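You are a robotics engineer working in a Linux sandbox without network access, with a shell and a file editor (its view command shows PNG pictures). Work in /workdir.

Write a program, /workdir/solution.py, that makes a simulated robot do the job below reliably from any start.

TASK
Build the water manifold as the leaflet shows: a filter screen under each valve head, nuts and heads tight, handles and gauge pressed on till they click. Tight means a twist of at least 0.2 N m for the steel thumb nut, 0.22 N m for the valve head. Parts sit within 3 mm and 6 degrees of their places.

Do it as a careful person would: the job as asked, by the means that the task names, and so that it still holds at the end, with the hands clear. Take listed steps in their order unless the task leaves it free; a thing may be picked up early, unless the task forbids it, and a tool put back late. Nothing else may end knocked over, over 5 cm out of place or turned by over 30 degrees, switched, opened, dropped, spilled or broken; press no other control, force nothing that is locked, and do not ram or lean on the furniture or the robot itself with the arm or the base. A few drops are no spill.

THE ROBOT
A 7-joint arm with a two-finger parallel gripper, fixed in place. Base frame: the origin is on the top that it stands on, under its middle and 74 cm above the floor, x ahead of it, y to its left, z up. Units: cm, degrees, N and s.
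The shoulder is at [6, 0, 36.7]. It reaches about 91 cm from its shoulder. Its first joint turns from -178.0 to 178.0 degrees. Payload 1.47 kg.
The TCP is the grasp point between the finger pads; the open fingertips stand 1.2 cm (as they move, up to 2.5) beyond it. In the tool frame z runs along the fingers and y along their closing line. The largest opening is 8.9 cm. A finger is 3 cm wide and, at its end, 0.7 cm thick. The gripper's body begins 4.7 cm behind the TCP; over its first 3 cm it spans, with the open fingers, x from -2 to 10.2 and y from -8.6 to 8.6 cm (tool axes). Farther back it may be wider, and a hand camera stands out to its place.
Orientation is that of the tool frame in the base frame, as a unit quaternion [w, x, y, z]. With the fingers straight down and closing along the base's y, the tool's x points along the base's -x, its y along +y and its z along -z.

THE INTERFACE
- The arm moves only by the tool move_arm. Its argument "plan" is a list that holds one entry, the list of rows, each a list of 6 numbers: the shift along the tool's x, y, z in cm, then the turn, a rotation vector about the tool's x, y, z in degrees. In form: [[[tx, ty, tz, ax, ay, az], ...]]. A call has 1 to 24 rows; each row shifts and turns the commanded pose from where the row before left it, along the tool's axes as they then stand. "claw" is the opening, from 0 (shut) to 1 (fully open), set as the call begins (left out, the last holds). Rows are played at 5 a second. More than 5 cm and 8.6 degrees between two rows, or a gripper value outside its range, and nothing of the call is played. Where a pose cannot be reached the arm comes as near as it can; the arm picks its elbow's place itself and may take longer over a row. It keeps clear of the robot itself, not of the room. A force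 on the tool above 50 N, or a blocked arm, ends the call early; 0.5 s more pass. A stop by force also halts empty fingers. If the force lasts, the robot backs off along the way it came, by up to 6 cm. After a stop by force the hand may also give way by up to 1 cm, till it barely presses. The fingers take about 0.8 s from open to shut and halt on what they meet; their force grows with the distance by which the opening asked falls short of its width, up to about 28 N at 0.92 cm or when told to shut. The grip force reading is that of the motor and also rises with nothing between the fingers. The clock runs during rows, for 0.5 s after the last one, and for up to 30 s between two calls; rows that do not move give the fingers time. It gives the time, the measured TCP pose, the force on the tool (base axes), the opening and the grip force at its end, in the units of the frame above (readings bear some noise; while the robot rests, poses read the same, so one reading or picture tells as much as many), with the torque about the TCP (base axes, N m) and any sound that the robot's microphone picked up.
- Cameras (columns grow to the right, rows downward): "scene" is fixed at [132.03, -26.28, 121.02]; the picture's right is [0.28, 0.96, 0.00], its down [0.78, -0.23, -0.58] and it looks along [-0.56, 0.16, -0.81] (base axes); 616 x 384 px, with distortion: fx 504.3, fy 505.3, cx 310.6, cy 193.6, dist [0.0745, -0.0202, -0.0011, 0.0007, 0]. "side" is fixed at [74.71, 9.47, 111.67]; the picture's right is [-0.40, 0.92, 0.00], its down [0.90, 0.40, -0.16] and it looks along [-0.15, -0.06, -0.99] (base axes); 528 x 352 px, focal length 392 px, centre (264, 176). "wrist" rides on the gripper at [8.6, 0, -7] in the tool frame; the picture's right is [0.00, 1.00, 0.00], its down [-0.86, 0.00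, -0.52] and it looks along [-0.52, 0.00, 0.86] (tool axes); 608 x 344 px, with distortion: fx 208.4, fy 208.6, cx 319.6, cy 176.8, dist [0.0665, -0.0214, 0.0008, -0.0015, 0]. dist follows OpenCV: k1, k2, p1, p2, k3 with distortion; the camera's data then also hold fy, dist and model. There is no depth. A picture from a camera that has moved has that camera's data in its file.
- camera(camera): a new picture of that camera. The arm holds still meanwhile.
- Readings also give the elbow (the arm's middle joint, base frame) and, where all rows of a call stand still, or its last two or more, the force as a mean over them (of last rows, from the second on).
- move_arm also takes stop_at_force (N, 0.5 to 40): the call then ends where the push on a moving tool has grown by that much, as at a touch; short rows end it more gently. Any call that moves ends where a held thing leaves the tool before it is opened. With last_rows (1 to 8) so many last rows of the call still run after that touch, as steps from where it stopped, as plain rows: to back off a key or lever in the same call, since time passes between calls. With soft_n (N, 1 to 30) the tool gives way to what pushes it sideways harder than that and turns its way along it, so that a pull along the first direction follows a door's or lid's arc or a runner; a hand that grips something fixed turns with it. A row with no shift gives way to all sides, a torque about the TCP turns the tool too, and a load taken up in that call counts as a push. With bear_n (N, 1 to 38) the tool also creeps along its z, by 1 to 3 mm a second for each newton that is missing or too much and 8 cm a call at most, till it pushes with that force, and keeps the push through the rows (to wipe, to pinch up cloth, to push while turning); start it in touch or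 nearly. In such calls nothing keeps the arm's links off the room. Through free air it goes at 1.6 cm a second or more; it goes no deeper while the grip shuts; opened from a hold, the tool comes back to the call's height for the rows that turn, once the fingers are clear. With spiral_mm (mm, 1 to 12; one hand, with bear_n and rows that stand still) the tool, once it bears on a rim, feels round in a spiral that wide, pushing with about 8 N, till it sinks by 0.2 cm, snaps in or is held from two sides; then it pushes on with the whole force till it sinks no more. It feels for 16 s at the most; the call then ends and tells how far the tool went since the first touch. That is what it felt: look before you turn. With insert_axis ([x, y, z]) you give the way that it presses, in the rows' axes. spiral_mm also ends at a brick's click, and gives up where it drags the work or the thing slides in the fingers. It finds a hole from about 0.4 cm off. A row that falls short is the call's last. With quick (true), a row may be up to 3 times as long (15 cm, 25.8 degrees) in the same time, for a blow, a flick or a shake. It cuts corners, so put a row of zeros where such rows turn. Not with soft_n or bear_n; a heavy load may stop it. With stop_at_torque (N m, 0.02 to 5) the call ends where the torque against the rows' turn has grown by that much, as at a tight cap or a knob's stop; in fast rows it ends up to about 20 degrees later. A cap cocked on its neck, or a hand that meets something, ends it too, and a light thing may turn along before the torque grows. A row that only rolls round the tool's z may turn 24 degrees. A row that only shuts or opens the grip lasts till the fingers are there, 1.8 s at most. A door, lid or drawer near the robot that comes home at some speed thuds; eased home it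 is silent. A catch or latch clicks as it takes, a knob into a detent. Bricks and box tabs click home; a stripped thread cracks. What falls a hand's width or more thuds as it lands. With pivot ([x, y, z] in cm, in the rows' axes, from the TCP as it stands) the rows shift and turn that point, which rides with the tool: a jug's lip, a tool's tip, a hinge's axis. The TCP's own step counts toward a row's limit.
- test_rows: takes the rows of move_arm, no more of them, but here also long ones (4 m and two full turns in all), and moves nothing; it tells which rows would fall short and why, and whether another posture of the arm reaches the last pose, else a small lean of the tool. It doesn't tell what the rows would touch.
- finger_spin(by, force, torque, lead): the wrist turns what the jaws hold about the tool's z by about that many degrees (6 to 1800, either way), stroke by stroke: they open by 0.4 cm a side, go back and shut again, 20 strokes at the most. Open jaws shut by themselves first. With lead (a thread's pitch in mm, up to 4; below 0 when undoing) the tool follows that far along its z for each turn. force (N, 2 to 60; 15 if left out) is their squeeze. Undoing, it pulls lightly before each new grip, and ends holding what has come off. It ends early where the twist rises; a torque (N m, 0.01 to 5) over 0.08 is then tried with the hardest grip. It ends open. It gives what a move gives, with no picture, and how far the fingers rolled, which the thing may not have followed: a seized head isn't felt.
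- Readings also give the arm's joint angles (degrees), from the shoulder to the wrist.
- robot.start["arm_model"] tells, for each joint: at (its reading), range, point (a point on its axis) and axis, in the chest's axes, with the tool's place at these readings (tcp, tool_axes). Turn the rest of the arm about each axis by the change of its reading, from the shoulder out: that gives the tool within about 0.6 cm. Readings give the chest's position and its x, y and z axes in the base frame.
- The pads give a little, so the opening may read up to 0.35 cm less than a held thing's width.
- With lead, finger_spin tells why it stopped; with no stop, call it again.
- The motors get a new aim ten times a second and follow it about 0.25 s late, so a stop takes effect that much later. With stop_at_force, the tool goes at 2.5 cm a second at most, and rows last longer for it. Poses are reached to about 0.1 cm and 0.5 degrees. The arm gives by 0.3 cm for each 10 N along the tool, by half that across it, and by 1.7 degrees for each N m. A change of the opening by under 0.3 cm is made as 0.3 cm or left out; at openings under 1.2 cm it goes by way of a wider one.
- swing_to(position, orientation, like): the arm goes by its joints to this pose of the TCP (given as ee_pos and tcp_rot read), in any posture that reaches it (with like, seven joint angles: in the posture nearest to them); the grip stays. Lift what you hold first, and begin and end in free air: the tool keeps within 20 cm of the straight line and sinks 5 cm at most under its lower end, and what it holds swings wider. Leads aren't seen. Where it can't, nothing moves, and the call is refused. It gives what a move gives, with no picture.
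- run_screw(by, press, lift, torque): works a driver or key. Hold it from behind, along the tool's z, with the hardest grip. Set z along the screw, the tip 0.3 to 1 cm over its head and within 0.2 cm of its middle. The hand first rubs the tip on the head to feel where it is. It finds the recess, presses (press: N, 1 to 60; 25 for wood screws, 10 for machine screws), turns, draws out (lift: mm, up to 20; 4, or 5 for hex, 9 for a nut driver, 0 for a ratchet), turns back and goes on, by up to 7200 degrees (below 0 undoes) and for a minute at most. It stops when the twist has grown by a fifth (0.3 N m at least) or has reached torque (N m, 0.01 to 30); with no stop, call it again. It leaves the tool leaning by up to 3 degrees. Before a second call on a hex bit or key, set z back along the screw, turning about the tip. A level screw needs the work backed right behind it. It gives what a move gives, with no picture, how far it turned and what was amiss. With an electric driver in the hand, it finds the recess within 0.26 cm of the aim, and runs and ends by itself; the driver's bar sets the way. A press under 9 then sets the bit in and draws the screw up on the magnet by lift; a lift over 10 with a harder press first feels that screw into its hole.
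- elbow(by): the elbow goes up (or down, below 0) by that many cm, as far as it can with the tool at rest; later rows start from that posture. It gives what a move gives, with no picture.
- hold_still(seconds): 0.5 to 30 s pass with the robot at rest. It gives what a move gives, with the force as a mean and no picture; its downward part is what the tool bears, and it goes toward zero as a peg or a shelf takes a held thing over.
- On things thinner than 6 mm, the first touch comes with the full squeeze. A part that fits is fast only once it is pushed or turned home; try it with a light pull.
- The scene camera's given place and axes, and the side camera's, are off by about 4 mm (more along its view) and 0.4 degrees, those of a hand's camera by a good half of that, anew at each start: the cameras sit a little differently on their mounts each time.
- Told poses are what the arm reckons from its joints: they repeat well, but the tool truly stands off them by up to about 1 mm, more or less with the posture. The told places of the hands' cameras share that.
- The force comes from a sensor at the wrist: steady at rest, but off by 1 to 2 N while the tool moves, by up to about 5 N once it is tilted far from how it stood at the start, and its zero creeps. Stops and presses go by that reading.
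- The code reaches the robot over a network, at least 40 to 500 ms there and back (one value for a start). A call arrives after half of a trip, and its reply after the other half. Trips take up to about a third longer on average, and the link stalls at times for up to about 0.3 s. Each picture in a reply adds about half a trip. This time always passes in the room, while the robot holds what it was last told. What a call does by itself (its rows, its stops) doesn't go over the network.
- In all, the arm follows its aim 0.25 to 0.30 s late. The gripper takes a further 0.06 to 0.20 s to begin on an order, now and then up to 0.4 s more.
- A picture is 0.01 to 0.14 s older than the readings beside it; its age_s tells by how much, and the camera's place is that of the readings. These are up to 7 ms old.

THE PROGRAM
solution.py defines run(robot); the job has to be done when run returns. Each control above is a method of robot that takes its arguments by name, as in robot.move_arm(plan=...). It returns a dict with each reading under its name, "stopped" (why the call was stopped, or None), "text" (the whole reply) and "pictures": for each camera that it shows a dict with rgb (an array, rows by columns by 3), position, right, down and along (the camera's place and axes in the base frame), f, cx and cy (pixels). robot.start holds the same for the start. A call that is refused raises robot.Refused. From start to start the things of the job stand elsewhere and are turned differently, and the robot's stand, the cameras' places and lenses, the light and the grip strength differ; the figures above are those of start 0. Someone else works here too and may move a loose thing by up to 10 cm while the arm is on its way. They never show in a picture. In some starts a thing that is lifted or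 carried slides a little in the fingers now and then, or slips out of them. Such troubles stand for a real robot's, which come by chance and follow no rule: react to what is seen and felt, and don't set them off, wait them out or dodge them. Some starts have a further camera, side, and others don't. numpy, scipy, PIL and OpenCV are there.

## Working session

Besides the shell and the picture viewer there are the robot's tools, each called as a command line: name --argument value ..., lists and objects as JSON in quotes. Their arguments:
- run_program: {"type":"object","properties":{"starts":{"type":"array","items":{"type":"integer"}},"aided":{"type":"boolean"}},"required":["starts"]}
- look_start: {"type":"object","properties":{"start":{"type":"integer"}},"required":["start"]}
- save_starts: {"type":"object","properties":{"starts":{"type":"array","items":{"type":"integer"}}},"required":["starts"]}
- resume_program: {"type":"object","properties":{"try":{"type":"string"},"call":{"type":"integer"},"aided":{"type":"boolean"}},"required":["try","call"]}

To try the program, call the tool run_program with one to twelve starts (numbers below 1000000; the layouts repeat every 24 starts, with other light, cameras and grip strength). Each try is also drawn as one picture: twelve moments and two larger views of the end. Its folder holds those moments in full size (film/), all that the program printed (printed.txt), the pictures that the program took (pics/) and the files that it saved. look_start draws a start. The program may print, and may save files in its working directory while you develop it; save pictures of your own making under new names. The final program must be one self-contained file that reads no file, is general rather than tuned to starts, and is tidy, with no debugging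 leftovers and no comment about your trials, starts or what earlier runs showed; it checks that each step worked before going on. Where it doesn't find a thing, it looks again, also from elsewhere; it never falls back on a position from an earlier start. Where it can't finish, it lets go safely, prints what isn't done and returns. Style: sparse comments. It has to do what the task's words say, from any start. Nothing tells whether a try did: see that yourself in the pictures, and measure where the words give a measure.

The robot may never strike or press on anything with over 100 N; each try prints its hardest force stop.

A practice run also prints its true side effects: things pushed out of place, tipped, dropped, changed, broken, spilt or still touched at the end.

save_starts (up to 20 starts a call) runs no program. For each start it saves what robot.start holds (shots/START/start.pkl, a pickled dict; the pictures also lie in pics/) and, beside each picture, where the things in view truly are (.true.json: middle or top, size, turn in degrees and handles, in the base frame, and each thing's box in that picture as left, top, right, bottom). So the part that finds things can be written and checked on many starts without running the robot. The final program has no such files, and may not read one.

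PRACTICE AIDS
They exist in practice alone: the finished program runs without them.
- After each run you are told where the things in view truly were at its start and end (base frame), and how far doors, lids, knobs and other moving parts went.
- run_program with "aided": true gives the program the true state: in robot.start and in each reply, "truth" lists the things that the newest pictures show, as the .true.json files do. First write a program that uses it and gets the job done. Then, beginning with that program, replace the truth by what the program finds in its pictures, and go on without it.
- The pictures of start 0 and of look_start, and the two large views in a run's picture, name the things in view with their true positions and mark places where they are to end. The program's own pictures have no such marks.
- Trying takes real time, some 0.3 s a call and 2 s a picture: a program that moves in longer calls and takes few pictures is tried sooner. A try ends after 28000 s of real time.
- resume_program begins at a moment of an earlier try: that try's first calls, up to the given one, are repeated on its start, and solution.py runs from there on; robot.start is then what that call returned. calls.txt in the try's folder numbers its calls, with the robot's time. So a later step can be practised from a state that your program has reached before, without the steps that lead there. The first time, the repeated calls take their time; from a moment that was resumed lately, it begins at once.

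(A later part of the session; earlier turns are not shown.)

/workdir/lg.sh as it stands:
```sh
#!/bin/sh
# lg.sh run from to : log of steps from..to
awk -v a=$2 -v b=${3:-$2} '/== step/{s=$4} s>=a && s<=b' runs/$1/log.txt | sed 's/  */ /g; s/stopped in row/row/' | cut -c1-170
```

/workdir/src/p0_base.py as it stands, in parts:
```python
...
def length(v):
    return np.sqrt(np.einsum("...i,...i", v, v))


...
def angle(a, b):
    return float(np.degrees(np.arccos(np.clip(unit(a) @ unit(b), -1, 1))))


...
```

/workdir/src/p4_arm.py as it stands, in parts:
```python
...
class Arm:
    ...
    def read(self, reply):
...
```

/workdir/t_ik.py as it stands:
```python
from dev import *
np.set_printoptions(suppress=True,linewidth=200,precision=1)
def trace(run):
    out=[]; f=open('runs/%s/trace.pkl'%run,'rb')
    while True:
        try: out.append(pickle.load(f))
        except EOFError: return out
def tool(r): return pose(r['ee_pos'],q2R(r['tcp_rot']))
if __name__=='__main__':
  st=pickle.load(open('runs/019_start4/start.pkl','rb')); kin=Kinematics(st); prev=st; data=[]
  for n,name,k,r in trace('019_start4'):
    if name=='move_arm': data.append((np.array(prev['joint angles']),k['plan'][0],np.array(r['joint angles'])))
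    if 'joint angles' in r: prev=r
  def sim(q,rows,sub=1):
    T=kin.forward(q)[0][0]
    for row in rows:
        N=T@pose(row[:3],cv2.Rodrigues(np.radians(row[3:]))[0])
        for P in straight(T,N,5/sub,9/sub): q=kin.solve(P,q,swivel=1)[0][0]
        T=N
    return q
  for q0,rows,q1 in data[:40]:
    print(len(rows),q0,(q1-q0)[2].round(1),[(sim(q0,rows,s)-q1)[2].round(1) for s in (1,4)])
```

run_program --starts '[4,5,7,13,17,19,20,1]' --aided true

```text
start 4: the program ran to its end; ended at 1211 s after 407 calls; force stops 0; side effects: none; picture: runs/024_start4/film.png
truly, at the start (base frame, cm): manifold bracket middle [45.2, 3.2, 4.5], turned 138.0 degrees; hot water bar middle [60.3, -23.7, 3.4], turned 138.0 degrees; cold water bar middle [67.6, -20.3, 3.4], turned 135.0 degrees; clamp bar middle [74.2, -15.4, 1.9], turned -132.0 degrees; clamp bar middle [81.6, -13.7, 1.9], turned -164.0 degrees; filter screen middle [27.7, 26.2, 2.5], turned 135.0 degrees; filter screen middle [31.7, 13.8, 2.5], turned -121.0 degrees; filter screen middle [36.8, 20.4, 2.5], turned -151.0 degrees; filter screen middle [16.9, 24.4, 2.5], turned -55.0 degrees; steel thumb nut middle [65.3, 11.4, 1.2], turned -52.0 degrees; steel thumb nut middle [65.4, -0.8, 2.1], turned -43.0 degrees; valve head middle [29.3, 41.0, 2.8], turned 113.0 degrees; valve head middle [27.2, 2.1, 2.8], turned -73.0 degrees; valve head middle [37.7, -6.7, 2.8], turned 122.0 degrees; valve head middle [17.4, 33.2, 2.8], turned 21.0 degrees; red valve handle middle [23.3, 6.4, 2.1], turned 154.0 degrees
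truly, at the end (base frame, cm): manifold bracket middle [44.7, 3.1, 4.5], turned 138.0 degrees; hot water bar middle [41.8, -0.1, 4.6], turned 139.0 degrees; cold water bar middle [47.6, 6.4, 4.6], turned 139.0 degrees; clamp bar middle [36.6, 9.5, 6.1], turned -42.0 degrees; clamp bar middle [52.1, -4.1, 6.1], turned -42.0 degrees; filter screen middle [43.1, 9.7, 6.7], turned 104.0 degrees; filter screen middle [37.3, 3.1, 6.7], turned 170.0 degrees; filter screen middle [45.6, -4.2, 6.7], turned -144.0 degrees; filter screen middle [51.3, 2.4, 6.7], turned -32.0 degrees; steel thumb nut middle [52.1, -4.1, 7.7], turned 38.0 degrees; steel thumb nut middle [36.6, 9.5, 7.7], turned -128.0 degrees; valve head middle [29.3, 41.0, 2.8], turned 113.0 degrees; valve head middle [27.2, 2.1, 2.8], turned -73.0 degrees; valve head middle [37.3, 3.1, 8.2], turned -83.0 degrees; valve head middle [17.4, 33.1, 2.8], turned 21.0 degrees; red valve handle middle [23.3, 6.3, 2.1], turned 154.0 degrees
Fitted: hot bar
Fitted: cold bar
Fitted: clamp bar
Fitted: clamp bar
Fitted: thumb nut
Fitted: thumb nut
Fitted: filter screen
Fitted: filter screen
Fitted: filter screen
Fitted: filter screen
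Trying again: the valve head doesn't sit in its place
Trying again: the valve head doesn't sit in its place
Trying again: the valve head doesn't sit in its place
Trying again: the valve head doesn't sit in its place
Trying again: the valve head doesn't sit in its place
Trying again: the valve head doesn't sit in its place
Trying again: the valve head doesn't sit in its place
Trying again: the valve head doesn't sit in its place
Trying again: the valve head doesn't sit in its place
Stopping: the valve head can't be fitted
Not done: valve head, valve head, valve head, valve head, red handle, red handle, blue handle, blue handle, gauge

start 5: the program ran to its end; ended at 1912 s after 627 calls; force stops 0; side effects: none; picture: runs/024_start5/film.png
truly, at the start (base frame, cm): manifold bracket middle [47.1, -21.4, 4.5], turned 86.0 degrees; hot water bar middle [35.2, -49.9, 3.4], turned 86.0 degrees; cold water bar middle [43.2, -50.4, 3.4], turned 86.0 degrees; clamp bar middle [50.3, -55.7, 1.9], turned 176.0 degrees; clamp bar middle [58.9, -63.5, 1.9], turned -27.0 degrees; filter screen middle [61.0, -24.8, 2.5], turned -48.0 degrees; filter screen middle [50.7, 10.0, 2.5], turned 82.0 degrees; filter screen middle [53.7, -4.9, 2.5], turned 86.0 degrees; filter screen middle [54.7, 12.0, 2.5], turned -159.0 degrees; steel thumb nut middle [62.5, -50.7, 2.1], turned 114.0 degrees; steel thumb nut middle [65.6, -36.8, 1.2], turned 88.0 degrees; valve head middle [58.4, -5.1, 2.8], turned -21.0 degrees; valve head middle [65.1, -8.1, 2.8], turned -76.0 degrees; valve head middle [69.8, 6.9, 1.6], turned 147.0 degrees; valve head middle [53.8, 18.0, 2.8], turned 52.0 degrees; red valve handle middle [37.4, -2.5, 2.1], turned -108.0 degrees
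truly, at the end (base frame, cm): manifold bracket middle [47.0, -21.5, 4.5], turned 86.0 degrees; hot water bar middle [42.7, -21.2, 4.6], turned 86.0 degrees; cold water bar middle [51.5, -21.8, 4.6], turned 86.0 degrees; clamp bar middle [47.2, -11.1, 6.1], turned 87.0 degrees; clamp bar middle [45.8, -31.8, 6.1], turned 87.0 degrees; filter screen middle [51.2, -16.3, 6.7], turned 16.0 degrees; filter screen middle [50.6, -27.3, 6.7], turned 110.0 degrees; steel thumb nut middle [45.8, -31.7, 7.7], turned 128.0 degrees; steel thumb nut middle [47.2, -11.1, 7.7], turned -37.0 degrees; valve head middle [42.5, -15.7, 8.2], turned -46.0 degrees; valve head middle [41.8, -26.6, 8.2], turned -122.0 degrees; valve head middle [51.3, -16.3, 8.2], turned 134.0 degrees; valve head middle [50.6, -27.3, 8.2], turned -63.0 degrees; red valve handle middle [42.5, -15.7, 10.5], turned -154.0 degrees; red valve handle middle [41.8, -26.6, 10.5], turned -123.0 degrees; blue valve handle middle [51.3, -16.3, 10.5], turned 177.0 degrees
Trying again: the hot bar isn't where it was
Fitted: hot bar
Fitted: cold bar
Fitted: clamp bar
Fitted: clamp bar
Fitted: thumb nut
Fitted: thumb nut
Fitted: filter screen
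Fitted: filter screen
Fitted: filter screen
Fitted: filter screen
Fitted: valve head
Fitted: valve head
Fitted: valve head
Fitted: valve head
Fitted: red handle
Fitted: red handle
Fitted: blue handle
Fitted: blue handle
Fitted: gauge
The manifold is built.

start 7: the program ran to its end; ended at 1784 s after 530 calls; force stops 0; side effects: none; picture: runs/024_start7/film.png
truly, at the start (base frame, cm): manifold bracket middle [52.7, -11.3, 4.5], turned 131.0 degrees; hot water bar middle [64.2, -39.9, 3.4], turned 131.0 degrees; cold water bar middle [70.3, -34.7, 3.4], turned 131.0 degrees; clamp bar middle [79.1, -33.5, 1.9], turned -139.0 degrees; clamp bar middle [83.2, -27.2, 1.9], turned -140.0 degrees; filter screen middle [38.4, -1.6, 2.5], turned 40.0 degrees; filter screen middle [69.4, 0.8, 0.7], turned 127.0 degrees; filter screen middle [55.0, 6.4, 2.5], turned -64.0 degrees; filter screen middle [33.0, 24.9, 2.5], turned -50.0 degrees; steel thumb nut middle [74.8, -10.3, 2.1], turned -14.0 degrees; steel thumb nut middle [64.6, -4.5, 2.1], turned 66.0 degrees; valve head middle [45.1, 22.7, 2.8], turned -136.0 degrees; valve head middle [38.6, -13.1, 2.8], turned -51.0 degrees; valve head middle [46.3, 9.2, 2.8], turned 108.0 degrees; valve head middle [36.2, 22.0, 2.8], turned -167.0 degrees; red valve handle middle [33.8, -3.1, 2.1], turned 131.0 degrees
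truly, at the end (base frame, cm): manifold bracket middle [52.6, -11.3, 4.5], turned 131.0 degrees; hot water bar middle [49.4, -14.2, 4.6], turned 131.0 degrees; cold water bar middle [56.0, -8.4, 4.6], turned 131.0 degrees; clamp bar middle [59.0, -19.4, 6.1], turned 131.0 degrees; clamp bar middle [45.6, -3.9, 6.1], turned 131.0 degrees; filter screen middle [52.6, -18.7, 6.7], turned 24.0 degrees; filter screen middle [45.3, -10.4, 6.7], turned 7.0 degrees; filter screen middle [59.1, -12.8, 6.7], turned -76.0 degrees; steel thumb nut middle [59.0, -19.4, 7.7], turned -7.0 degrees; steel thumb nut middle [45.5, -3.9, 7.7], turned 31.0 degrees; valve head middle [52.0, -4.6, 8.2], turned 88.0 degrees; valve head middle [45.4, -10.4, 8.2], turned -153.0 degrees; valve head middle [52.6, -18.7, 8.2], turned 12.0 degrees; valve head middle [59.2, -12.9, 8.2], turned -152.0 degrees; red valve handle middle [45.4, -10.4, 10.5], turned 116.0 degrees; red valve handle middle [52.6, -18.7, 10.5], turned -79.0 degrees
Fitted: hot bar
Fitted: cold bar
Fitted: clamp bar
Fitted: clamp bar
Fitted: thumb nut
Fitted: thumb nut
Fitted: filter screen
Fitted: filter screen
Fitted: filter screen
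Fitted: filter screen
Fitted: valve head
Fitted: valve head
Fitted: valve head
Fitted: valve head
Fitted: red handle
Fitted: red handle
Fitted: blue handle
Fitted: blue handle
Fitted: gauge
The manifold is built.

start 13: the program ran to its end; ended at 1733 s after 610 calls; force stops 0; side effects: none; picture: runs/024_start13/film.png
truly, at the start (base frame, cm): manifold bracket middle [51.1, 6.3, 4.5], turned 140.0 degrees; hot water bar middle [67.0, -20.1, 3.4], turned 140.0 degrees; cold water bar middle [72.2, -14.0, 3.4], turned 140.0 degrees; clamp bar middle [80.6, -11.3, 1.9], turned -130.0 degrees; clamp bar middle [83.8, -7.5, 1.9], turned -130.0 degrees; filter screen middle [44.1, 34.2, 2.5], turned -130.0 degrees; filter screen middle [33.2, 29.6, 2.5], turned -170.0 degrees; filter screen middle [40.2, 25.1, 2.5], turned 130.0 degrees; filter screen middle [17.3, 30.0, 2.5], turned -1.0 degrees; steel thumb nut middle [52.6, -12.2, 2.1], turned 99.0 degrees; steel thumb nut middle [74.7, 8.3, 2.1], turned 174.0 degrees; valve head middle [61.1, 20.2, 2.8], turned 110.0 degrees; valve head middle [39.4, 39.8, 2.5], turned -40.0 degrees; valve head middle [31.8, 49.2, 1.6], turned -118.0 degrees; valve head middle [21.1, 43.4, 1.4], turned 155.0 degrees; red valve handle middle [21.5, 17.0, 2.1], turned 63.0 degrees
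truly, at the end (base frame, cm): manifold bracket middle [51.0, 6.3, 4.5], turned 140.0 degrees; hot water bar middle [48.2, 2.9, 4.6], turned 140.0 degrees; cold water bar middle [53.9, 9.7, 4.6], turned 140.0 degrees; clamp bar middle [42.8, 12.5, 6.1], turned 140.0 degrees; clamp bar middle [58.6, -0.6, 6.1], turned 140.0 degrees; filter screen middle [52.1, -1.0, 6.7], turned 154.0 degrees; filter screen middle [43.7, 6.1, 6.7], turned 64.0 degrees; filter screen middle [57.7, 5.8, 6.7], turned -68.0 degrees; steel thumb nut middle [42.8, 12.5, 7.7], turned 95.0 degrees; steel thumb nut middle [58.6, -0.7, 7.7], turned 94.0 degrees; valve head middle [43.7, 6.0, 8.2], turned -142.0 degrees; valve head middle [52.1, -1.0, 8.2], turned -145.0 degrees; valve head middle [49.3, 12.8, 8.2], turned -69.0 degrees; valve head middle [57.7, 5.8, 8.2], turned 37.0 degrees; red valve handle middle [52.1, -1.0, 10.5], turned 23.0 degrees; red valve handle middle [43.7, 6.0, 10.5], turned -55.0 degrees
Fitted: hot bar
Fitted: cold bar
Fitted: clamp bar
Fitted: clamp bar
Fitted: thumb nut
Fitted: thumb nut
Fitted: filter screen
Fitted: filter screen
Fitted: filter screen
Fitted: filter screen
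Fitted: valve head
Fitted: valve head
Fitted: valve head
Fitted: valve head
Fitted: red handle
Fitted: red handle
Fitted: blue handle
Fitted: blue handle
Fitted: gauge
The manifold is built.

start 17: the program ran to its end; ended at 1586 s after 548 calls; force stops 0; side effects: none; picture: runs/024_start17/film.png
truly, at the start (base frame, cm): manifold bracket middle [56.2, 0.2, 4.5], turned 134.0 degrees; hot water bar middle [69.4, -27.7, 3.4], turned 134.0 degrees; cold water bar middle [75.1, -22.2, 3.4], turned 134.0 degrees; clamp bar middle [83.8, -20.4, 1.9], turned -136.0 degrees; clamp bar middle [85.3, -15.1, 1.9], turned -140.0 degrees; filter screen middle [48.0, 21.4, 2.5], turned -113.0 degrees; filter screen middle [45.7, 35.6, 2.5], turned -119.0 degrees; filter screen middle [44.6, 19.7, 2.5], turned 74.0 degrees; filter screen middle [28.4, 33.1, 1.3], turned 123.0 degrees; steel thumb nut middle [84.0, -5.5, 2.1], turned 145.0 degrees; steel thumb nut middle [74.8, -5.5, 2.1], turned 2.0 degrees; valve head middle [45.3, -8.2, 2.8], turned 53.0 degrees; valve head middle [59.4, 21.7, 2.8], turned 150.0 degrees; valve head middle [48.5, 30.0, 2.8], turned 140.0 degrees; valve head middle [40.3, 39.0, 2.8], turned 22.0 degrees; red valve handle middle [39.1, 10.2, 2.1], turned -54.0 degrees
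truly, at the end (base frame, cm): manifold bracket middle [56.2, 0.2, 4.5], turned 134.0 degrees; hot water bar middle [53.1, -2.9, 4.6], turned 134.0 degrees; cold water bar middle [59.4, 3.3, 4.6], turned 134.0 degrees; clamp bar middle [62.9, -7.5, 6.1], turned 134.0 degrees; clamp bar middle [48.7, 7.2, 6.1], turned 134.0 degrees; filter screen middle [48.9, 0.7, 6.7], turned -174.0 degrees; filter screen middle [55.1, 6.9, 6.7], turned 145.0 degrees; filter screen middle [56.5, -7.2, 6.7], turned -5.0 degrees; filter screen middle [62.8, -1.0, 6.7], turned 64.0 degrees; steel thumb nut middle [63.0, -7.6, 7.7], turned 156.0 degrees; steel thumb nut middle [48.7, 7.2, 7.7], turned 60.0 degrees; valve head middle [48.9, 0.7, 8.2], turned 31.0 degrees; valve head middle [56.5, -7.2, 8.2], turned 156.0 degrees; valve head middle [55.2, 6.9, 8.2], turned -127.0 degrees; valve head middle [62.8, -1.0, 8.2], turned -83.0 degrees; red valve handle middle [48.9, 0.7, 10.5], turned -76.0 degrees
Fitted: hot bar
Fitted: cold bar
Fitted: clamp bar
Fitted: clamp bar
Fitted: thumb nut
Fitted: thumb nut
Fitted: filter screen
Fitted: filter screen
Fitted: filter screen
Fitted: filter screen
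Fitted: valve head
Fitted: valve head
Fitted: valve head
Fitted: valve head
Fitted: red handle
Fitted: red handle
Fitted: blue handle
Fitted: blue handle
Fitted: gauge
The manifold is built.

start 19: the program ran to its end; ended at 1674 s after 578 calls; force stops 0; side effects: none; picture: runs/024_start19/film.png
truly, at the start (base frame, cm): manifold bracket middle [48.9, 0.3, 4.5], turned 136.0 degrees; hot water bar middle [63.1, -27.0, 3.4], turned 136.0 degrees; cold water bar middle [68.7, -21.3, 3.4], turned 136.0 degrees; clamp bar middle [77.3, -19.2, 1.9], turned -134.0 degrees; clamp bar middle [84.7, -15.6, 1.9], turned -80.0 degrees; filter screen middle [33.5, 40.5, 1.3], turned 115.0 degrees; filter screen middle [18.1, 7.4, 1.3], turned 101.0 degrees; filter screen middle [50.0, 18.1, 2.5], turned -151.0 degrees; filter screen middle [23.6, 39.4, 0.7], turned -154.0 degrees; steel thumb nut middle [75.8, -1.3, 2.1], turned 46.0 degrees; steel thumb nut middle [68.0, -1.3, 2.1], turned -66.0 degrees; valve head middle [29.2, 21.7, 2.8], turned -45.0 degrees; valve head middle [38.7, 32.3, 2.8], turned -153.0 degrees; valve head middle [45.9, 25.1, 2.8], turned 143.0 degrees; valve head middle [20.4, 33.6, 1.4], turned -8.0 degrees; red valve handle middle [25.3, 3.9, 2.1], turned 41.0 degrees
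truly, at the end (base frame, cm): manifold bracket middle [48.9, 0.4, 4.5], turned 136.0 degrees; hot water bar middle [45.9, -2.8, 4.6], turned 136.0 degrees; cold water bar middle [52.1, 3.6, 4.6], turned 136.0 degrees; clamp bar middle [41.2, 7.2, 6.1], turned 136.0 degrees; clamp bar middle [55.9, -7.0, 6.1], turned -44.0 degrees; filter screen middle [47.7, 7.0, 6.7], turned 18.0 degrees; filter screen middle [55.7, -0.6, 6.7], turned -162.0 degrees; steel thumb nut middle [56.0, -7.1, 7.7], turned -56.0 degrees; steel thumb nut middle [41.1, 7.1, 7.7], turned -58.0 degrees; valve head middle [49.5, -7.0, 8.2], turned -86.0 degrees; valve head middle [47.7, 7.0, 8.2], turned -72.0 degrees; valve head middle [41.6, 0.6, 8.2], turned 92.0 degrees; valve head middle [55.6, -0.6, 8.2], turned -31.0 degrees; red valve handle middle [41.6, 0.6, 10.5], turned 17.0 degrees; red valve handle middle [49.5, -7.0, 10.5], turned 17.0 degrees; blue valve handle middle [47.7, 7.0, 10.5], turned 167.0 degrees
Trying again: the hot bar isn't where it was
Fitted: hot bar
Fitted: cold bar
Fitted: clamp bar
Fitted: clamp bar
Fitted: thumb nut
Fitted: thumb nut
Fitted: filter screen
Fitted: filter screen
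Fitted: filter screen
Fitted: filter screen
Fitted: valve head
Fitted: valve head
Fitted: valve head
Fitted: valve head
Fitted: red handle
Fitted: red handle
Fitted: blue handle
Fitted: blue handle
Fitted: gauge
The manifold is built.

start 20: the program ran to its end; ended at 1840 s after 604 calls; force stops 0; side effects: none; picture: runs/024_start20/film.png
truly, at the start (base frame, cm): manifold bracket middle [53.7, -1.7, 4.5], turned 132.0 degrees; hot water bar middle [65.9, -30.1, 3.4], turned 132.0 degrees; cold water bar middle [71.9, -24.7, 3.4], turned 132.0 degrees; clamp bar middle [80.6, -23.2, 1.9], turned -138.0 degrees; clamp bar middle [84.3, -19.9, 1.9], turned -138.0 degrees; filter screen middle [36.5, 25.6, 2.5], turned -155.0 degrees; filter screen middle [55.5, 17.7, 2.5], turned -133.0 degrees; filter screen middle [62.1, 8.8, 2.5], turned -153.0 degrees; filter screen middle [20.8, 26.2, 1.3], turned 74.0 degrees; steel thumb nut middle [75.0, -4.8, 2.1], turned 171.0 degrees; steel thumb nut middle [68.3, 6.3, 2.1], turned -147.0 degrees; valve head middle [49.7, 29.6, 2.6], turned -53.0 degrees; valve head middle [44.1, 38.5, 1.4], turned 100.0 degrees; valve head middle [34.8, 19.4, 2.8], turned -67.0 degrees; valve head middle [28.0, 35.4, 1.4], turned 131.0 degrees; red valve handle middle [33.0, 11.7, 2.1], turned -29.0 degrees
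truly, at the end (base frame, cm): manifold bracket middle [53.7, -1.7, 4.5], turned 132.0 degrees; hot water bar middle [50.6, -4.7, 4.6], turned 132.0 degrees; cold water bar middle [57.1, 1.3, 4.6], turned 132.0 degrees; clamp bar middle [46.5, 5.6, 6.1], turned 132.0 degrees; clamp bar middle [60.2, -9.7, 6.1], turned 132.0 degrees; steel thumb nut middle [46.4, 5.6, 7.7], turned 93.0 degrees; steel thumb nut middle [60.3, -9.7, 7.7], turned 152.0 degrees; valve head middle [60.3, -3.2, 8.2], turned -168.0 degrees; valve head middle [53.9, -9.1, 8.2], turned -87.0 degrees; valve head middle [46.5, -1.0, 8.2], turned -22.0 degrees; valve head middle [53.0, 5.0, 8.2], turned -17.0 degrees; red valve handle middle [46.5, -1.0, 10.5], turned -64.0 degrees; red valve handle middle [53.9, -9.1, 10.5], turned -123.0 degrees; blue valve handle middle [53.0, 5.0, 10.5], turned -77.0 degrees; blue valve handle middle [60.3, -3.2, 10.5], turned -167.0 degrees; pressure gauge middle [56.7, 0.9, 7.5], turned -154.0 degrees
Trying again: the hot bar isn't where it was
Fitted: hot bar
Fitted: cold bar
Fitted: clamp bar
Fitted: clamp bar
Fitted: thumb nut
Fitted: thumb nut
Fitted: filter screen
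Fitted: filter screen
Fitted: filter screen
Fitted: filter screen
Fitted: valve head
Trying again: the valve head slipped out of the fingers
Fitted: valve head
Trying again: the fingers don't get round the valve head
Fitted: valve head
Fitted: valve head
Fitted: red handle
Fitted: red handle
Fitted: blue handle
Fitted: blue handle
Fitted: gauge
The manifold is built.

start 1: the program ran to its end; ended at 1788 s after 590 calls; force stops 0; side effects: none; picture: runs/024_start1/film.png
truly, at the start (base frame, cm): manifold bracket middle [47.8, 4.1, 4.5], turned 138.0 degrees; hot water bar middle [62.9, -22.9, 3.4], turned 138.0 degrees; cold water bar middle [68.2, -16.9, 3.4], turned 138.0 degrees; clamp bar middle [80.1, -17.3, 1.9], turned -109.0 degrees; clamp bar middle [88.4, -14.1, 1.9], turned -153.0 degrees; filter screen middle [48.2, 27.2, 2.5], turned -123.0 degrees; filter screen middle [33.8, 26.9, 2.5], turned -61.0 degrees; filter screen middle [35.5, 0.1, 2.5], turned -39.0 degrees; filter screen middle [26.9, 33.0, 2.5], turned 47.0 degrees; steel thumb nut middle [63.8, 5.5, 2.1], turned 31.0 degrees; steel thumb nut middle [45.0, -12.8, 2.1], turned 159.0 degrees; valve head middle [39.4, 31.4, 2.8], turned 36.0 degrees; valve head middle [17.4, 9.5, 1.7], turned -42.0 degrees; valve head middle [33.7, 35.8, 2.8], turned -50.0 degrees; valve head middle [23.2, 46.0, 1.4], turned -170.0 degrees; red valve handle middle [26.5, 12.1, 2.1], turned 110.0 degrees
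truly, at the end (base frame, cm): manifold bracket middle [47.8, 4.0, 4.5], turned 138.0 degrees; hot water bar middle [44.8, 0.8, 4.6], turned 138.0 degrees; cold water bar middle [50.8, 7.3, 4.6], turned 138.0 degrees; clamp bar middle [39.8, 10.6, 6.1], turned 138.0 degrees; clamp bar middle [55.1, -3.2, 6.1], turned -42.0 degrees; filter screen middle [46.4, 10.6, 6.7], turned -165.0 degrees; filter screen middle [48.5, -3.2, 6.7], turned -31.0 degrees; filter screen middle [40.4, 4.2, 6.7], turned 28.0 degrees; filter screen middle [54.6, 3.2, 6.7], turned -59.0 degrees; steel thumb nut middle [39.8, 10.5, 7.7], turned 8.0 degrees; steel thumb nut middle [55.1, -3.2, 7.7], turned 166.0 degrees; valve head middle [40.4, 4.1, 8.2], turned -85.0 degrees; valve head middle [54.5, 3.2, 8.2], turned -88.0 degrees; valve head middle [48.6, -3.2, 8.2], turned -17.0 degrees; valve head middle [46.4, 10.6, 8.2], turned -72.0 degrees; red valve handle middle [40.4, 4.1, 10.5], turned 78.0 degrees
Fitted: hot bar
Fitted: cold bar
Fitted: clamp bar
Fitted: clamp bar
Fitted: thumb nut
Fitted: thumb nut
Fitted: filter screen
Fitted: filter screen
Fitted: filter screen
Fitted: filter screen
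Fitted: valve head
Trying again: the fingers don't get round the valve head
Fitted: valve head
Fitted: valve head
Fitted: valve head
Fitted: red handle
Fitted: red handle
Fitted: blue handle
Fitted: blue handle
Fitted: gauge
The manifold is built.
```

```bash
cd /workdir; ./lg.sh 024_start4 10 | head -64 | cut -c1-150
```

```text
 91 == step 10 valve head (5.5, 4.4) call 273 t 846.3 wall 1321 cpu 104 mem 229 things 20
 93 inspect valve head 2 0.32 0.52 valve head e head [0.04 0.05 0.09] tilt 90/90
 93 plan 11.57 12.0 tilt 22.5 open 6.0 at [-1.12 11.88 2.71] 90.0
 94 recheck [-0. -0.02 0. ] 0.48 e head [0.04 0.07 0.09] tilt 90/90
 94 lower 0.12 [ 0.06 -0.06] t 875.1 B [-1.16 12.07 4.71] F [-0.3, 0.1, 0.3] gap 6.0 
 94 shut t 877.0 B [-1.16 12.05 4.71] F [-1.4, -0.4, 3.7] gap 3.6 
 94 lifted t 878.8 B [-1.2 12.06 9.7 ] F [0.0, -0.3, -1.0] gap 3.6 
 95 hold False slip [-0.01 -0.04] -0.23 sup 0.43 0.01 px 0.56 true e head [ 0. 0.06 -0.11] tilt 90/90
 95 carried t 887.3 B [-30.18 4.69 9.24] F [-0.2, 0.6, -0.5] gap 3.6 
 96 hold False slip [-0.01 0.01] -0.38 sup 0.49 0.0 px 0.15 true e head [-0.1 0.07 -0.04] tilt 13/12
 96 lower 0.04 [-0.02 0.03] t 891.8 B [-30.06 4.73 4.24] F [-0.3, 0.3, 1.1] gap 3.6 row 10: touch
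 96 released t 893.5 B [-30.06 4.73 4.24] F [0.1, 0.4, 0.8] gap 5.04 
 98 inspect valve head 2 0.6 0.49 valve head e head [0.11 0.1 0.08] tilt 0/0
 98 plan 1.22 final tilt 0.0 open 6.0 at [-30.64 6.04 3.67] 0.0
 99 recheck [-0.01 0.09 0. ] 0.48 e head [0.11 0.01 0.03] tilt 0/0
 99 lower 0.08 [-0.09 -0.06] t 915.1 B [-30.55 6.08 4.34] F [-0.2, -0.3, -0.1] gap 6.0 
 99 shut t 917.1 B [-30.55 6.04 4.35] F [0.6, 0.4, 0.5] gap 3.12 
 99 lifted t 918.8 B [-30.49 6.03 9.28] F [-0.1, -0.1, -1.3] gap 3.12 
100 hold False slip [0. 0.01] -0.21 sup 0.46 0.02 px 0.27 true e head [-0.05 0.1 0. ] tilt 0/0
100 carried t 922.2 B [ 5.42 4.3 14.78] F [-0.2, -0.4, -1.1] gap 3.12 
101 hold False slip [-0.06 0.05] 0.65 sup 0.44 0.0 px 0.21 true e head [-0.04 0.04 -0. ] tilt 0/0
101 align [-0.01 -0.05 -0.06] 0.54
101 lower 0.14 [ 0.01 -0.01] t 927.1 B [5.43 4.41 9.71] F [0.1, -0.5, -1.3] gap 3.12 row 11: touch
101 bear {'soft_n': 1} [-0.02 0.03 -0.17] 0.26 t 929.3 B [5.48 4.4 9.4 ] F [-0.5, 1.1, 5.9] gap 3.12 
101 turned t 934.6 B [5.5 4.43 9.32] F [0.3, 0.8, 4.0] gap 3.12 
101 pulled 0.0 t 936.3 B [5.5 4.43 9.32] F [0.8, 0.3, -0.2] gap 3.12 row 5: touch
101 released t 938.1 B [5.5 4.45 9.32] F [0.2, -0.1, -0.2] gap 4.95 
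102 align [-0.02 -0.05 -0.08] 0.56
102 confirm 0.44 [ 0.04 -0. 8.64] 29.08 e head [ 0.04 -0.01 0.04] tilt 0/0
102 lower -0.04 [-0.02 -0.04] t 947.1 B [5.48 4.46 9.26] F [0.1, -0.4, 0.2] gap 4.95 
102 spin t 999.6 B [5.52 4.4 8.95] F [-0.1, -0.2, -0.2] gap 5.16 fingers rolled: 720.0
102 spin t 1047.9 B [5.99 4.62 8.78] F [0.3, -0.3, -0.2] gap 4.77 the twist at the wrist rose to the torque asked for fingers rolled: 180.0
103 align [-0.27 0.1 -0.04] 0.23
103 confirm 0.49 [0.07 0.32 8.2 ] 18.07 e head [ 0.02 -0.02 0.04] tilt 0/0
103 TROUBLE the valve head doesn't sit in its place t 1051.0 B [ 6. 4.64 13.72] F [-0.1, -0.2, -0.2] gap 5.07 
106 align [-0.53 -0.14 -0.08] 0.56
106 examine valve head 3 0.51 [ 0.05 -0.02 8.19] 0.0 e head [ 0.06 -0.01 0.09] tilt 0/0
107 align [-0.08 0.38 -0.11] 0.25
107 confirm 0.17 [0.08 0.01 8.2 ] -5.01 e head [-0.36 -0.55 0.11] tilt 0/0
107 TROUBLE the valve head doesn't sit in its place t 1081.3 B [ 5.56 4.4 13.89] F [-0.1, -0.2, -0.3] gap 4.95 
110 align [-0.53 -0.13 -0.07] 0.56
110 examine valve head 3 0.51 [ 0.05 -0.02 8.2 ] 0.0 e head [ 0.05 -0.02 0.07] tilt 0/0
111 align [-0.06 0.38 -0.11] 0.25
111 confirm 0.17 [ 0.07 -0.01 8.2 ] 53.34 e head [-0.4 -0.56 0.11] tilt 0/0
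111 TROUBLE the valve head doesn't sit in its place t 1101.2 B [ 5.45 4.34 13.97] F [-0.3, 0.1, 0.0] gap 4.95 
114 align [-0.54 -0.12 -0.08] 0.57
114 examine valve head 3 0.51 [ 0.04 -0.02 8.19] 0.0 e head [ 0.05 -0.03 0.09] tilt 0/0
115 align [-0.11 0.37 -0.11] 0.24
115 confirm 0.17 [ 0.03 -0. 8.2 ] 53.58 e head [-0.38 -0.52 0.11] tilt 0/0
115 TROUBLE the valve head doesn't sit in its place t 1118.3 B [ 5.45 4.42 13.91] F [-0.1, -0.4, -0.1] gap 4.95 
118 align [-0.53 -0.14 -0.08] 0.56
118 examine valve head 3 0.51 [ 0.05 -0.02 8.18] 0.0 e head [ 0.04 -0.01 0.09] tilt 0/0
119 align [-0.06 0.39 -0.11] 0.25
119 confirm 0.18 [0.11 0.02 8.2 ] -5.19 e head [-0.35 -0.58 0.11] tilt 0/0
119 TROUBLE the valve head doesn't sit in its place t 1135.9 B [ 5.49 4.4 13.89] F [-0.1, -0.1, 0.0] gap 4.95 
122 align [-0.54 -0.13 -0.06] 0.56
122 examine valve head 3 0.5 [ 0.05 -0.02 8.2 ] 0.0 e head [ 0.05 -0.02 0.07] tilt 0/0
123 align [-0.07 0.41 -0.1 ] 0.25
123 confirm 0.17 [0.13 0. 8.2 ] 52.17 e head [-0.34 -0.62 0.1 ] tilt 0/0
123 TROUBLE the valve head doesn't sit in its place t 1153.4 B [ 5.51 4.35 13.92] F [-0.1, -0.4, 0.1] gap 4.95 
126 align [-0.52 -0.13 -0.08] 0.57
126 examine valve head 3 0.51 [ 0.05 -0.02 8.19] 0.0 e head [ 0.03 -0.03 0.09] tilt 0/0
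127 align [-0.07 0.38 -0.13] 0.25
127 confirm 0.19 [0.09 0. 8.2 ] -5.6 e head [-0.37 -0.56 0.13] tilt 0/0
```

```bash
cd /workdir && cat > t16.py <<'E'
from t_ik import *
np.set_printoptions(precision=2)
rows=[]
for f in sorted(glob.glob('runs/0[12][7834]*/trace.pkl')):
    run=f.split('/')[1]; prev=None
    for n,name,k,r in trace(run):
        if name=='finger_spin' and k['by']>0:
            d=np.array(r['ee_pos'])-prev['ee_pos']
            rows.append((round(float(length(d[:2])),2),run,n,k['lead'],round(r['t']-prev['t'],1),r['fingers rolled'],round(angle(tool(prev)[:3,2],-Z),1),round(angle(tool(r)[:3,2],-Z),1),np.round(prev['joint angles']),np.round(r['joint angles'])))
        if 'ee_pos' in r: prev=r
rows.sort(key=lambda r:-r[0])
for r in rows[:14]: print(*r)
print(len(rows),np.percentile([r[0] for r in rows],[50,90,97]))
for lead in (1,2): print(lead,np.percentile([r[4] for r in rows if r[3]==lead and r[5]==720],[5,50,90,100]),np.percentile([r[4] for r in rows if r[3]==lead and r[5]<720],[5,50,90,100]))
for n,name,k,r in trace('024_start4'):
    if name=='finger_spin' and k['lead']==2: print(n,r['text'][-900:])
E
python t16.py | sed 's/  */ /g'
```

```text
0.51 024_start4 321 2.0 48.3 180.0 1.1 1.7 [ 39. 8. -29. 160. 14. 13. 57.] [ 99. 55. -78. 153. 81. 52. 37.]
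0.23 024_start7 305 2.0 25.6 187.0 1.0 1.3 [ 4. 32. -25. 121. 27. 32. 94.] [ -1. 31. -21. 121. 23. 31. 69.]
0.22 024_start17 406 2.0 26.7 212.0 0.5 0.6 [ 5. 39. -6. 104. 8. 37. 39.] [ 1. 39. -3. 104. 4. 37. 19.]
0.19 024_start7 116 1.0 48.5 720.0 0.3 0.3 [ -2. 14. -3. 144. 2. 22. 128.] [ 26. 17. -29. 144. 20. 23. 115.]
0.17 023_start18 717 2.0 42.7 720.0 0.3 1.3 [ -36. 26. -11. 126. 10. 28. -128.] [-12. 31. -33. 126. 33. 30. 35.]
0.16 024_start13 339 2.0 51.3 720.0 0.3 0.6 [ 20. 25. -20. 130. 18. 28. 31.] [ 13. 24. -13. 130. 14. 26. 34.]
0.16 024_start20 355 2.0 26.8 213.0 1.1 1.2 [ 7. 29. -17. 124. 14. 31. 25.] [ 1. 28. -12. 124. 10. 30. 10.]
0.16 024_start7 345 2.0 51.6 720.0 0.4 0.9 [ 7. 24. -12. 130. 11. 26. 46.] [ 9. 25. -14. 131. 13. 25. 46.]
0.15 024_start1 348 2.0 26.7 207.0 0.7 0.7 [ 5. 20. -8. 138. 9. 23. 34.] [ -1. 20. -3. 137. 5. 22. 9.]
0.15 024_start17 156 1.0 49.3 720.0 0.0 0.6 [ 11. 40. -21. 102. 20. 41. 114.] [ 14. 42. -24. 101. 25. 43. 111.]
0.15 024_start19 438 2.0 26.2 202.0 0.6 0.9 [ 8. 29. -8. 122. 8. 30. 38.] [ 5. 29. -6. 121. 6. 31. 26.]
0.15 024_start20 287 2.0 51.0 720.0 0.4 0.7 [ 38. 21. -36. 141. 30. 25. 22.] [ 23. 19. -22. 142. 17. 22. 32.]
0.14 024_start1 293 2.0 26.3 182.0 0.8 0.9 [ 38. 12. -27. 153. 18. 17. 55.] [ 26. 11. -17. 153. 10. 17. 26.]
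0.13 023_start16 589 2.0 25.8 194.0 0.6 0.6 [ 25. 27. -30. 131. 27. 29. 34.] [ 14. 25. -19. 132. 17. 26. 7.]
154 [0.06 0.13 0.16]
1 [48.23 49.5 50.5 51.8 ] [46.21 47.35 53.21 64.5 ]
2 [42.36 51.6 52.44 53.1 ] [25.6 26.2 26.9 48.3]
320 t: 999.6
ee_pos: [37.75, 3.25, 8.95]
tcp_rot: [0.005, 0.864, -0.503, 0.008]
force: [-0.1, -0.2, -0.2]
mean force: [-0.17, -0.26, -0.17]
ft_torque: [0.05, 0.01, -0.02]
finger_gap: 5.16
grasp_force: 0.1
joint angles: [39.2, 8.3, -29.3, 159.6, 13.6, 13.2, 57.2]
elbow: [14.41, 3.5, 65.01]
chest position: [0.03, 0.0, 36.7]
chest axes: [[1.0, 0.0, 0.0], [0.0, 1.0, 0.0], [0.0, 0.0, 1.0]]
fingers rolled: 720.0
strokes: 6
321 t: 1047.9
ee_pos: [37.26, 3.4, 8.78]
tcp_rot: [0.009, 0.745, -0.667, 0.012]
force: [0.3, -0.3, -0.2]
mean force: [0.07, -0.23, -0.36]
ft_torque: [0.05, 0.08, -0.04]
finger_gap: 4.77
grasp_force: 0.0
joint angles: [99.3, 54.7, -77.7, 152.9, 81.1, 52.2, 37.2]
elbow: [7.1, 25.1, 52.71]
chest position: [0.03, 0.0, 36.7]
chest axes: [[1.0, 0.0, 0.0], [0.0, 1.0, 0.0], [0.0, 0.0, 1.0]]
fingers rolled: 180.0
strokes: 7
stopped: the twist at the wrist rose to the torque asked for
```

```bash
cd /workdir && cat > t17.py <<'E'
from t_ik import *
np.set_printoptions(precision=0)
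for f in sorted(glob.glob('runs/0[12][78342]*/trace.pkl')):
    run=f.split('/')[1]; prev=None; seq=[]
    for n,name,k,r in trace(run):
        if name=='finger_spin' and k['by']>0:
            if not seq: seq=[np.array(prev['joint angles'])]
            seq.append(np.array(r['joint angles']))
        elif seq:
            if seq[0][3]>149: print(run,n,*[s[[0,1,2,3,6]] for s in seq])
            seq=[]
        if 'ee_pos' in r: prev=r
E
python t17.py | sed 's/  */ /g; s/\.//g'
```

```text
022_start1 142 [ 36 9 -17 152 117] [ 53 11 -32 152 111] [ 51 11 -30 152 109] [ 49 12 -28 152 103]
022_start18 122 [-36 6 1 156 130] [-11 8 -22 156 126] [ 11 11 -42 155 116] [ 10 11 -41 155 112]
022_start19 128 [ 34 10 -21 152 124] [ 46 11 -32 151 120] [ 46 12 -31 150 120] [ 51 14 -36 150 123]
022_start4 127 [ 21 5 -4 158 122] [ 21 5 -3 158 122] [ 22 6 -4 158 119] [ 22 7 -4 158 111]
023_start12 454 [ 30 13 -20 150 58] [ 22 13 -13 151 58]
023_start16 446 [ 22 13 -16 149 56] [ 24 14 -18 150 53]
023_start18 197 [-15 7 -19 156 125] [ -5 8 -28 155 121]
023_start18 235 [-10 7 -24 156 124] [ 12 10 -43 155 116] [ 12 10 -42 155 115] [ 8 10 -40 155 100]
023_start18 465 [-45 9 -1 156 57] [-18 11 -25 155 44]
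023_start18 567 [ 5 13 -45 154 36] [ -4 13 -38 154 37] [-13 11 -30 154 5]
024_start1 152 [ 36 9 -18 153 116] [ 52 10 -31 152 110] [ 51 11 -30 152 110] [ 50 12 -30 152 107]
024_start1 294 [ 58 15 -44 152 44] [ 38 12 -27 153 55] [ 26 11 -17 153 26]
024_start19 135 [ 34 10 -21 152 124] [ 46 12 -31 151 119] [ 45 12 -31 150 119] [ 48 13 -33 150 121]
024_start19 272 [ 40 13 -35 152 44] [ 25 12 -21 152 49] [ 16 12 -13 152 22]
024_start4 139 [ 40 5 -22 158 102] [ 52 6 -32 157 102] [ 50 7 -30 157 100] [ 46 7 -27 156 69]
024_start4 322 [ 20 6 -13 160 63] [ 39 8 -29 160 57] [ 99 55 -78 153 37]
```

```bash
cd /workdir && python - <<'E'
import re,glob,numpy as np
for f in sorted(glob.glob('runs/0[12][7834]*/log.txt')):
    A=[(np.array(m[1].split(),float),float(m[2])) for m in re.finditer(r'align \[(.*?)\] ([\d.]+)',open(f).read())]
    C=[float(m[1]) for m in re.finditer(r'confirm ([\d.]+)',open(f).read())]
    R=[float(m[1]) for m in re.finditer(r'recheck \[.*?\] ([\d.]+)',open(f).read())]
    if not A: continue
    s=np.sort([a[1] for a in A]); d=np.sort([np.hypot(*a[0][:2]) for a in A]).round(2)
    print(f[5:-8],'align',s[:3],np.median(s).round(2),s[-1],'shift',d[-2:],'confirm',np.sort(C)[:3],'recheck',np.sort(R)[:3])
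E
```

```text
017_start0 align [0.57 0.57 0.58] 0.62 0.68 shift [0.09 0.1 ] confirm [0.51 0.51 0.52] recheck [0.13 0.5  0.5 ]
017_start10 align [0.46 0.47 0.48] 0.51 0.6 shift [0.07 0.07] confirm [0.41 0.42 0.42] recheck [0.4  0.43 0.43]
017_start3 align [0.38 0.38 0.38] 0.44 0.51 shift [0.12 0.13] confirm [0.34 0.39 0.39] recheck [0.35 0.37 0.4 ]
017_start6 align [0.52 0.52 0.52] 0.57 0.67 shift [0.12 0.15] confirm [0.46 0.46 0.47] recheck [0.45 0.49 0.49]
018_start11 align [0.52 0.53 0.53] 0.56 0.65 shift [0.08 0.08] confirm [0.47 0.47 0.48] recheck [0.07 0.48 0.48]
018_start14 align [0.55 0.56 0.56] 0.6 0.69 shift [0.09 0.09] confirm [0.48 0.49 0.5 ] recheck [0.46 0.47 0.47]
018_start15 align [0.51 0.51 0.51] 0.54 0.65 shift [0.16 0.16] confirm [0.42 0.45 0.46] recheck [0.46 0.47 0.47]
018_start21 align [0.55 0.55 0.56] 0.59 0.69 shift [0.13 0.14] confirm [0.46 0.48 0.48] recheck [0.49 0.49 0.49]
018_start22 align [0.51 0.53 0.53] 0.57 0.67 shift [0.18 0.2 ] confirm [0.47 0.47 0.49] recheck [0.41 0.47 0.48]
018_start23 align [0.49 0.49 0.5 ] 0.55 0.62 shift [0.08 0.09] confirm [0.42 0.44 0.44] recheck [0.45 0.46 0.46]
018_start4 align [0.52 0.53 0.53] 0.57 0.65 shift [0.1 0.1] confirm [0.47 0.55 0.55] recheck [0.46 0.48 0.56]
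018_start5 align [0.42 0.43 0.43] 0.43 0.52 shift [0.06 0.07] confirm [0.41 0.41 0.59] recheck [0.47 0.47 0.77]
018_start7 align [0.51 0.53 0.53] 0.57 0.68 shift [0.09 0.09] confirm [0.47 0.48 0.48] recheck [0.43 0.46 0.47]
018_start8 align [0.48 0.48 0.49] 0.53 0.61 shift [0.14 0.15] confirm [0.44 0.44 0.45] recheck [0.34 0.39 0.4 ]
018_start9 align [0.45 0.45 0.46] 0.5 0.57 shift [0.18 0.19] confirm [0.41 0.43 0.44] recheck [0.43 0.43 0.44]
023_start12 align [0.48 0.5  0.51] 0.55 0.68 shift [0.15 0.15] confirm [0.45 0.46 0.47] recheck [0.08 0.43 0.49]
023_start16 align [0.51 0.51 0.52] 0.57 0.69 shift [0.11 0.11] confirm [0.42 0.45 0.45] recheck [0.45 0.48 0.49]
023_start18 align [0.37 0.37 0.38] 0.42 0.59 shift [0.25 0.25] confirm [0.34 0.35 0.35] recheck [0.3 0.4 0.4]
024_start1 align [0.55 0.55 0.57] 0.61 0.71 shift [0.18 0.19] confirm [0.49 0.5  0.52] recheck [0.48 0.48 0.49]
024_start13 align [0.37 0.38 0.38] 0.41 0.49 shift [0.11 0.11] confirm [0.32 0.33 0.35] recheck [0.31 0.33 0.35]
024_start17 align [0.55 0.55 0.55] 0.59 0.7 shift [0.11 0.11] confirm [0.48 0.49 0.51] recheck [0.51 0.52 0.52]
024_start19 align [0.52 0.53 0.53] 0.55 0.65 shift [0.14 0.16] confirm [0.45 0.46 0.47] recheck [0.08 0.47 0.48]
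024_start20 align [0.5  0.5  0.51] 0.57 0.65 shift [0.11 0.12] confirm [0.39 0.44 0.46] recheck [0.04 0.42 0.43]
024_start4 align [0.23 0.24 0.25] 0.56 0.66 shift [0.55 0.56] confirm [0.17 0.17 0.17] recheck [0.48 0.48 0.48]
024_start5 align [0.4  0.41 0.42] 0.46 0.52 shift [0.14 0.14] confirm [0.37 0.38 0.39] recheck [0.13 0.37 0.4 ]
024_start7 align [0.53 0.54 0.54] 0.57 0.67 shift [0.2 0.2] confirm [0.44 0.45 0.48] recheck [0.47 0.47 0.48]
```

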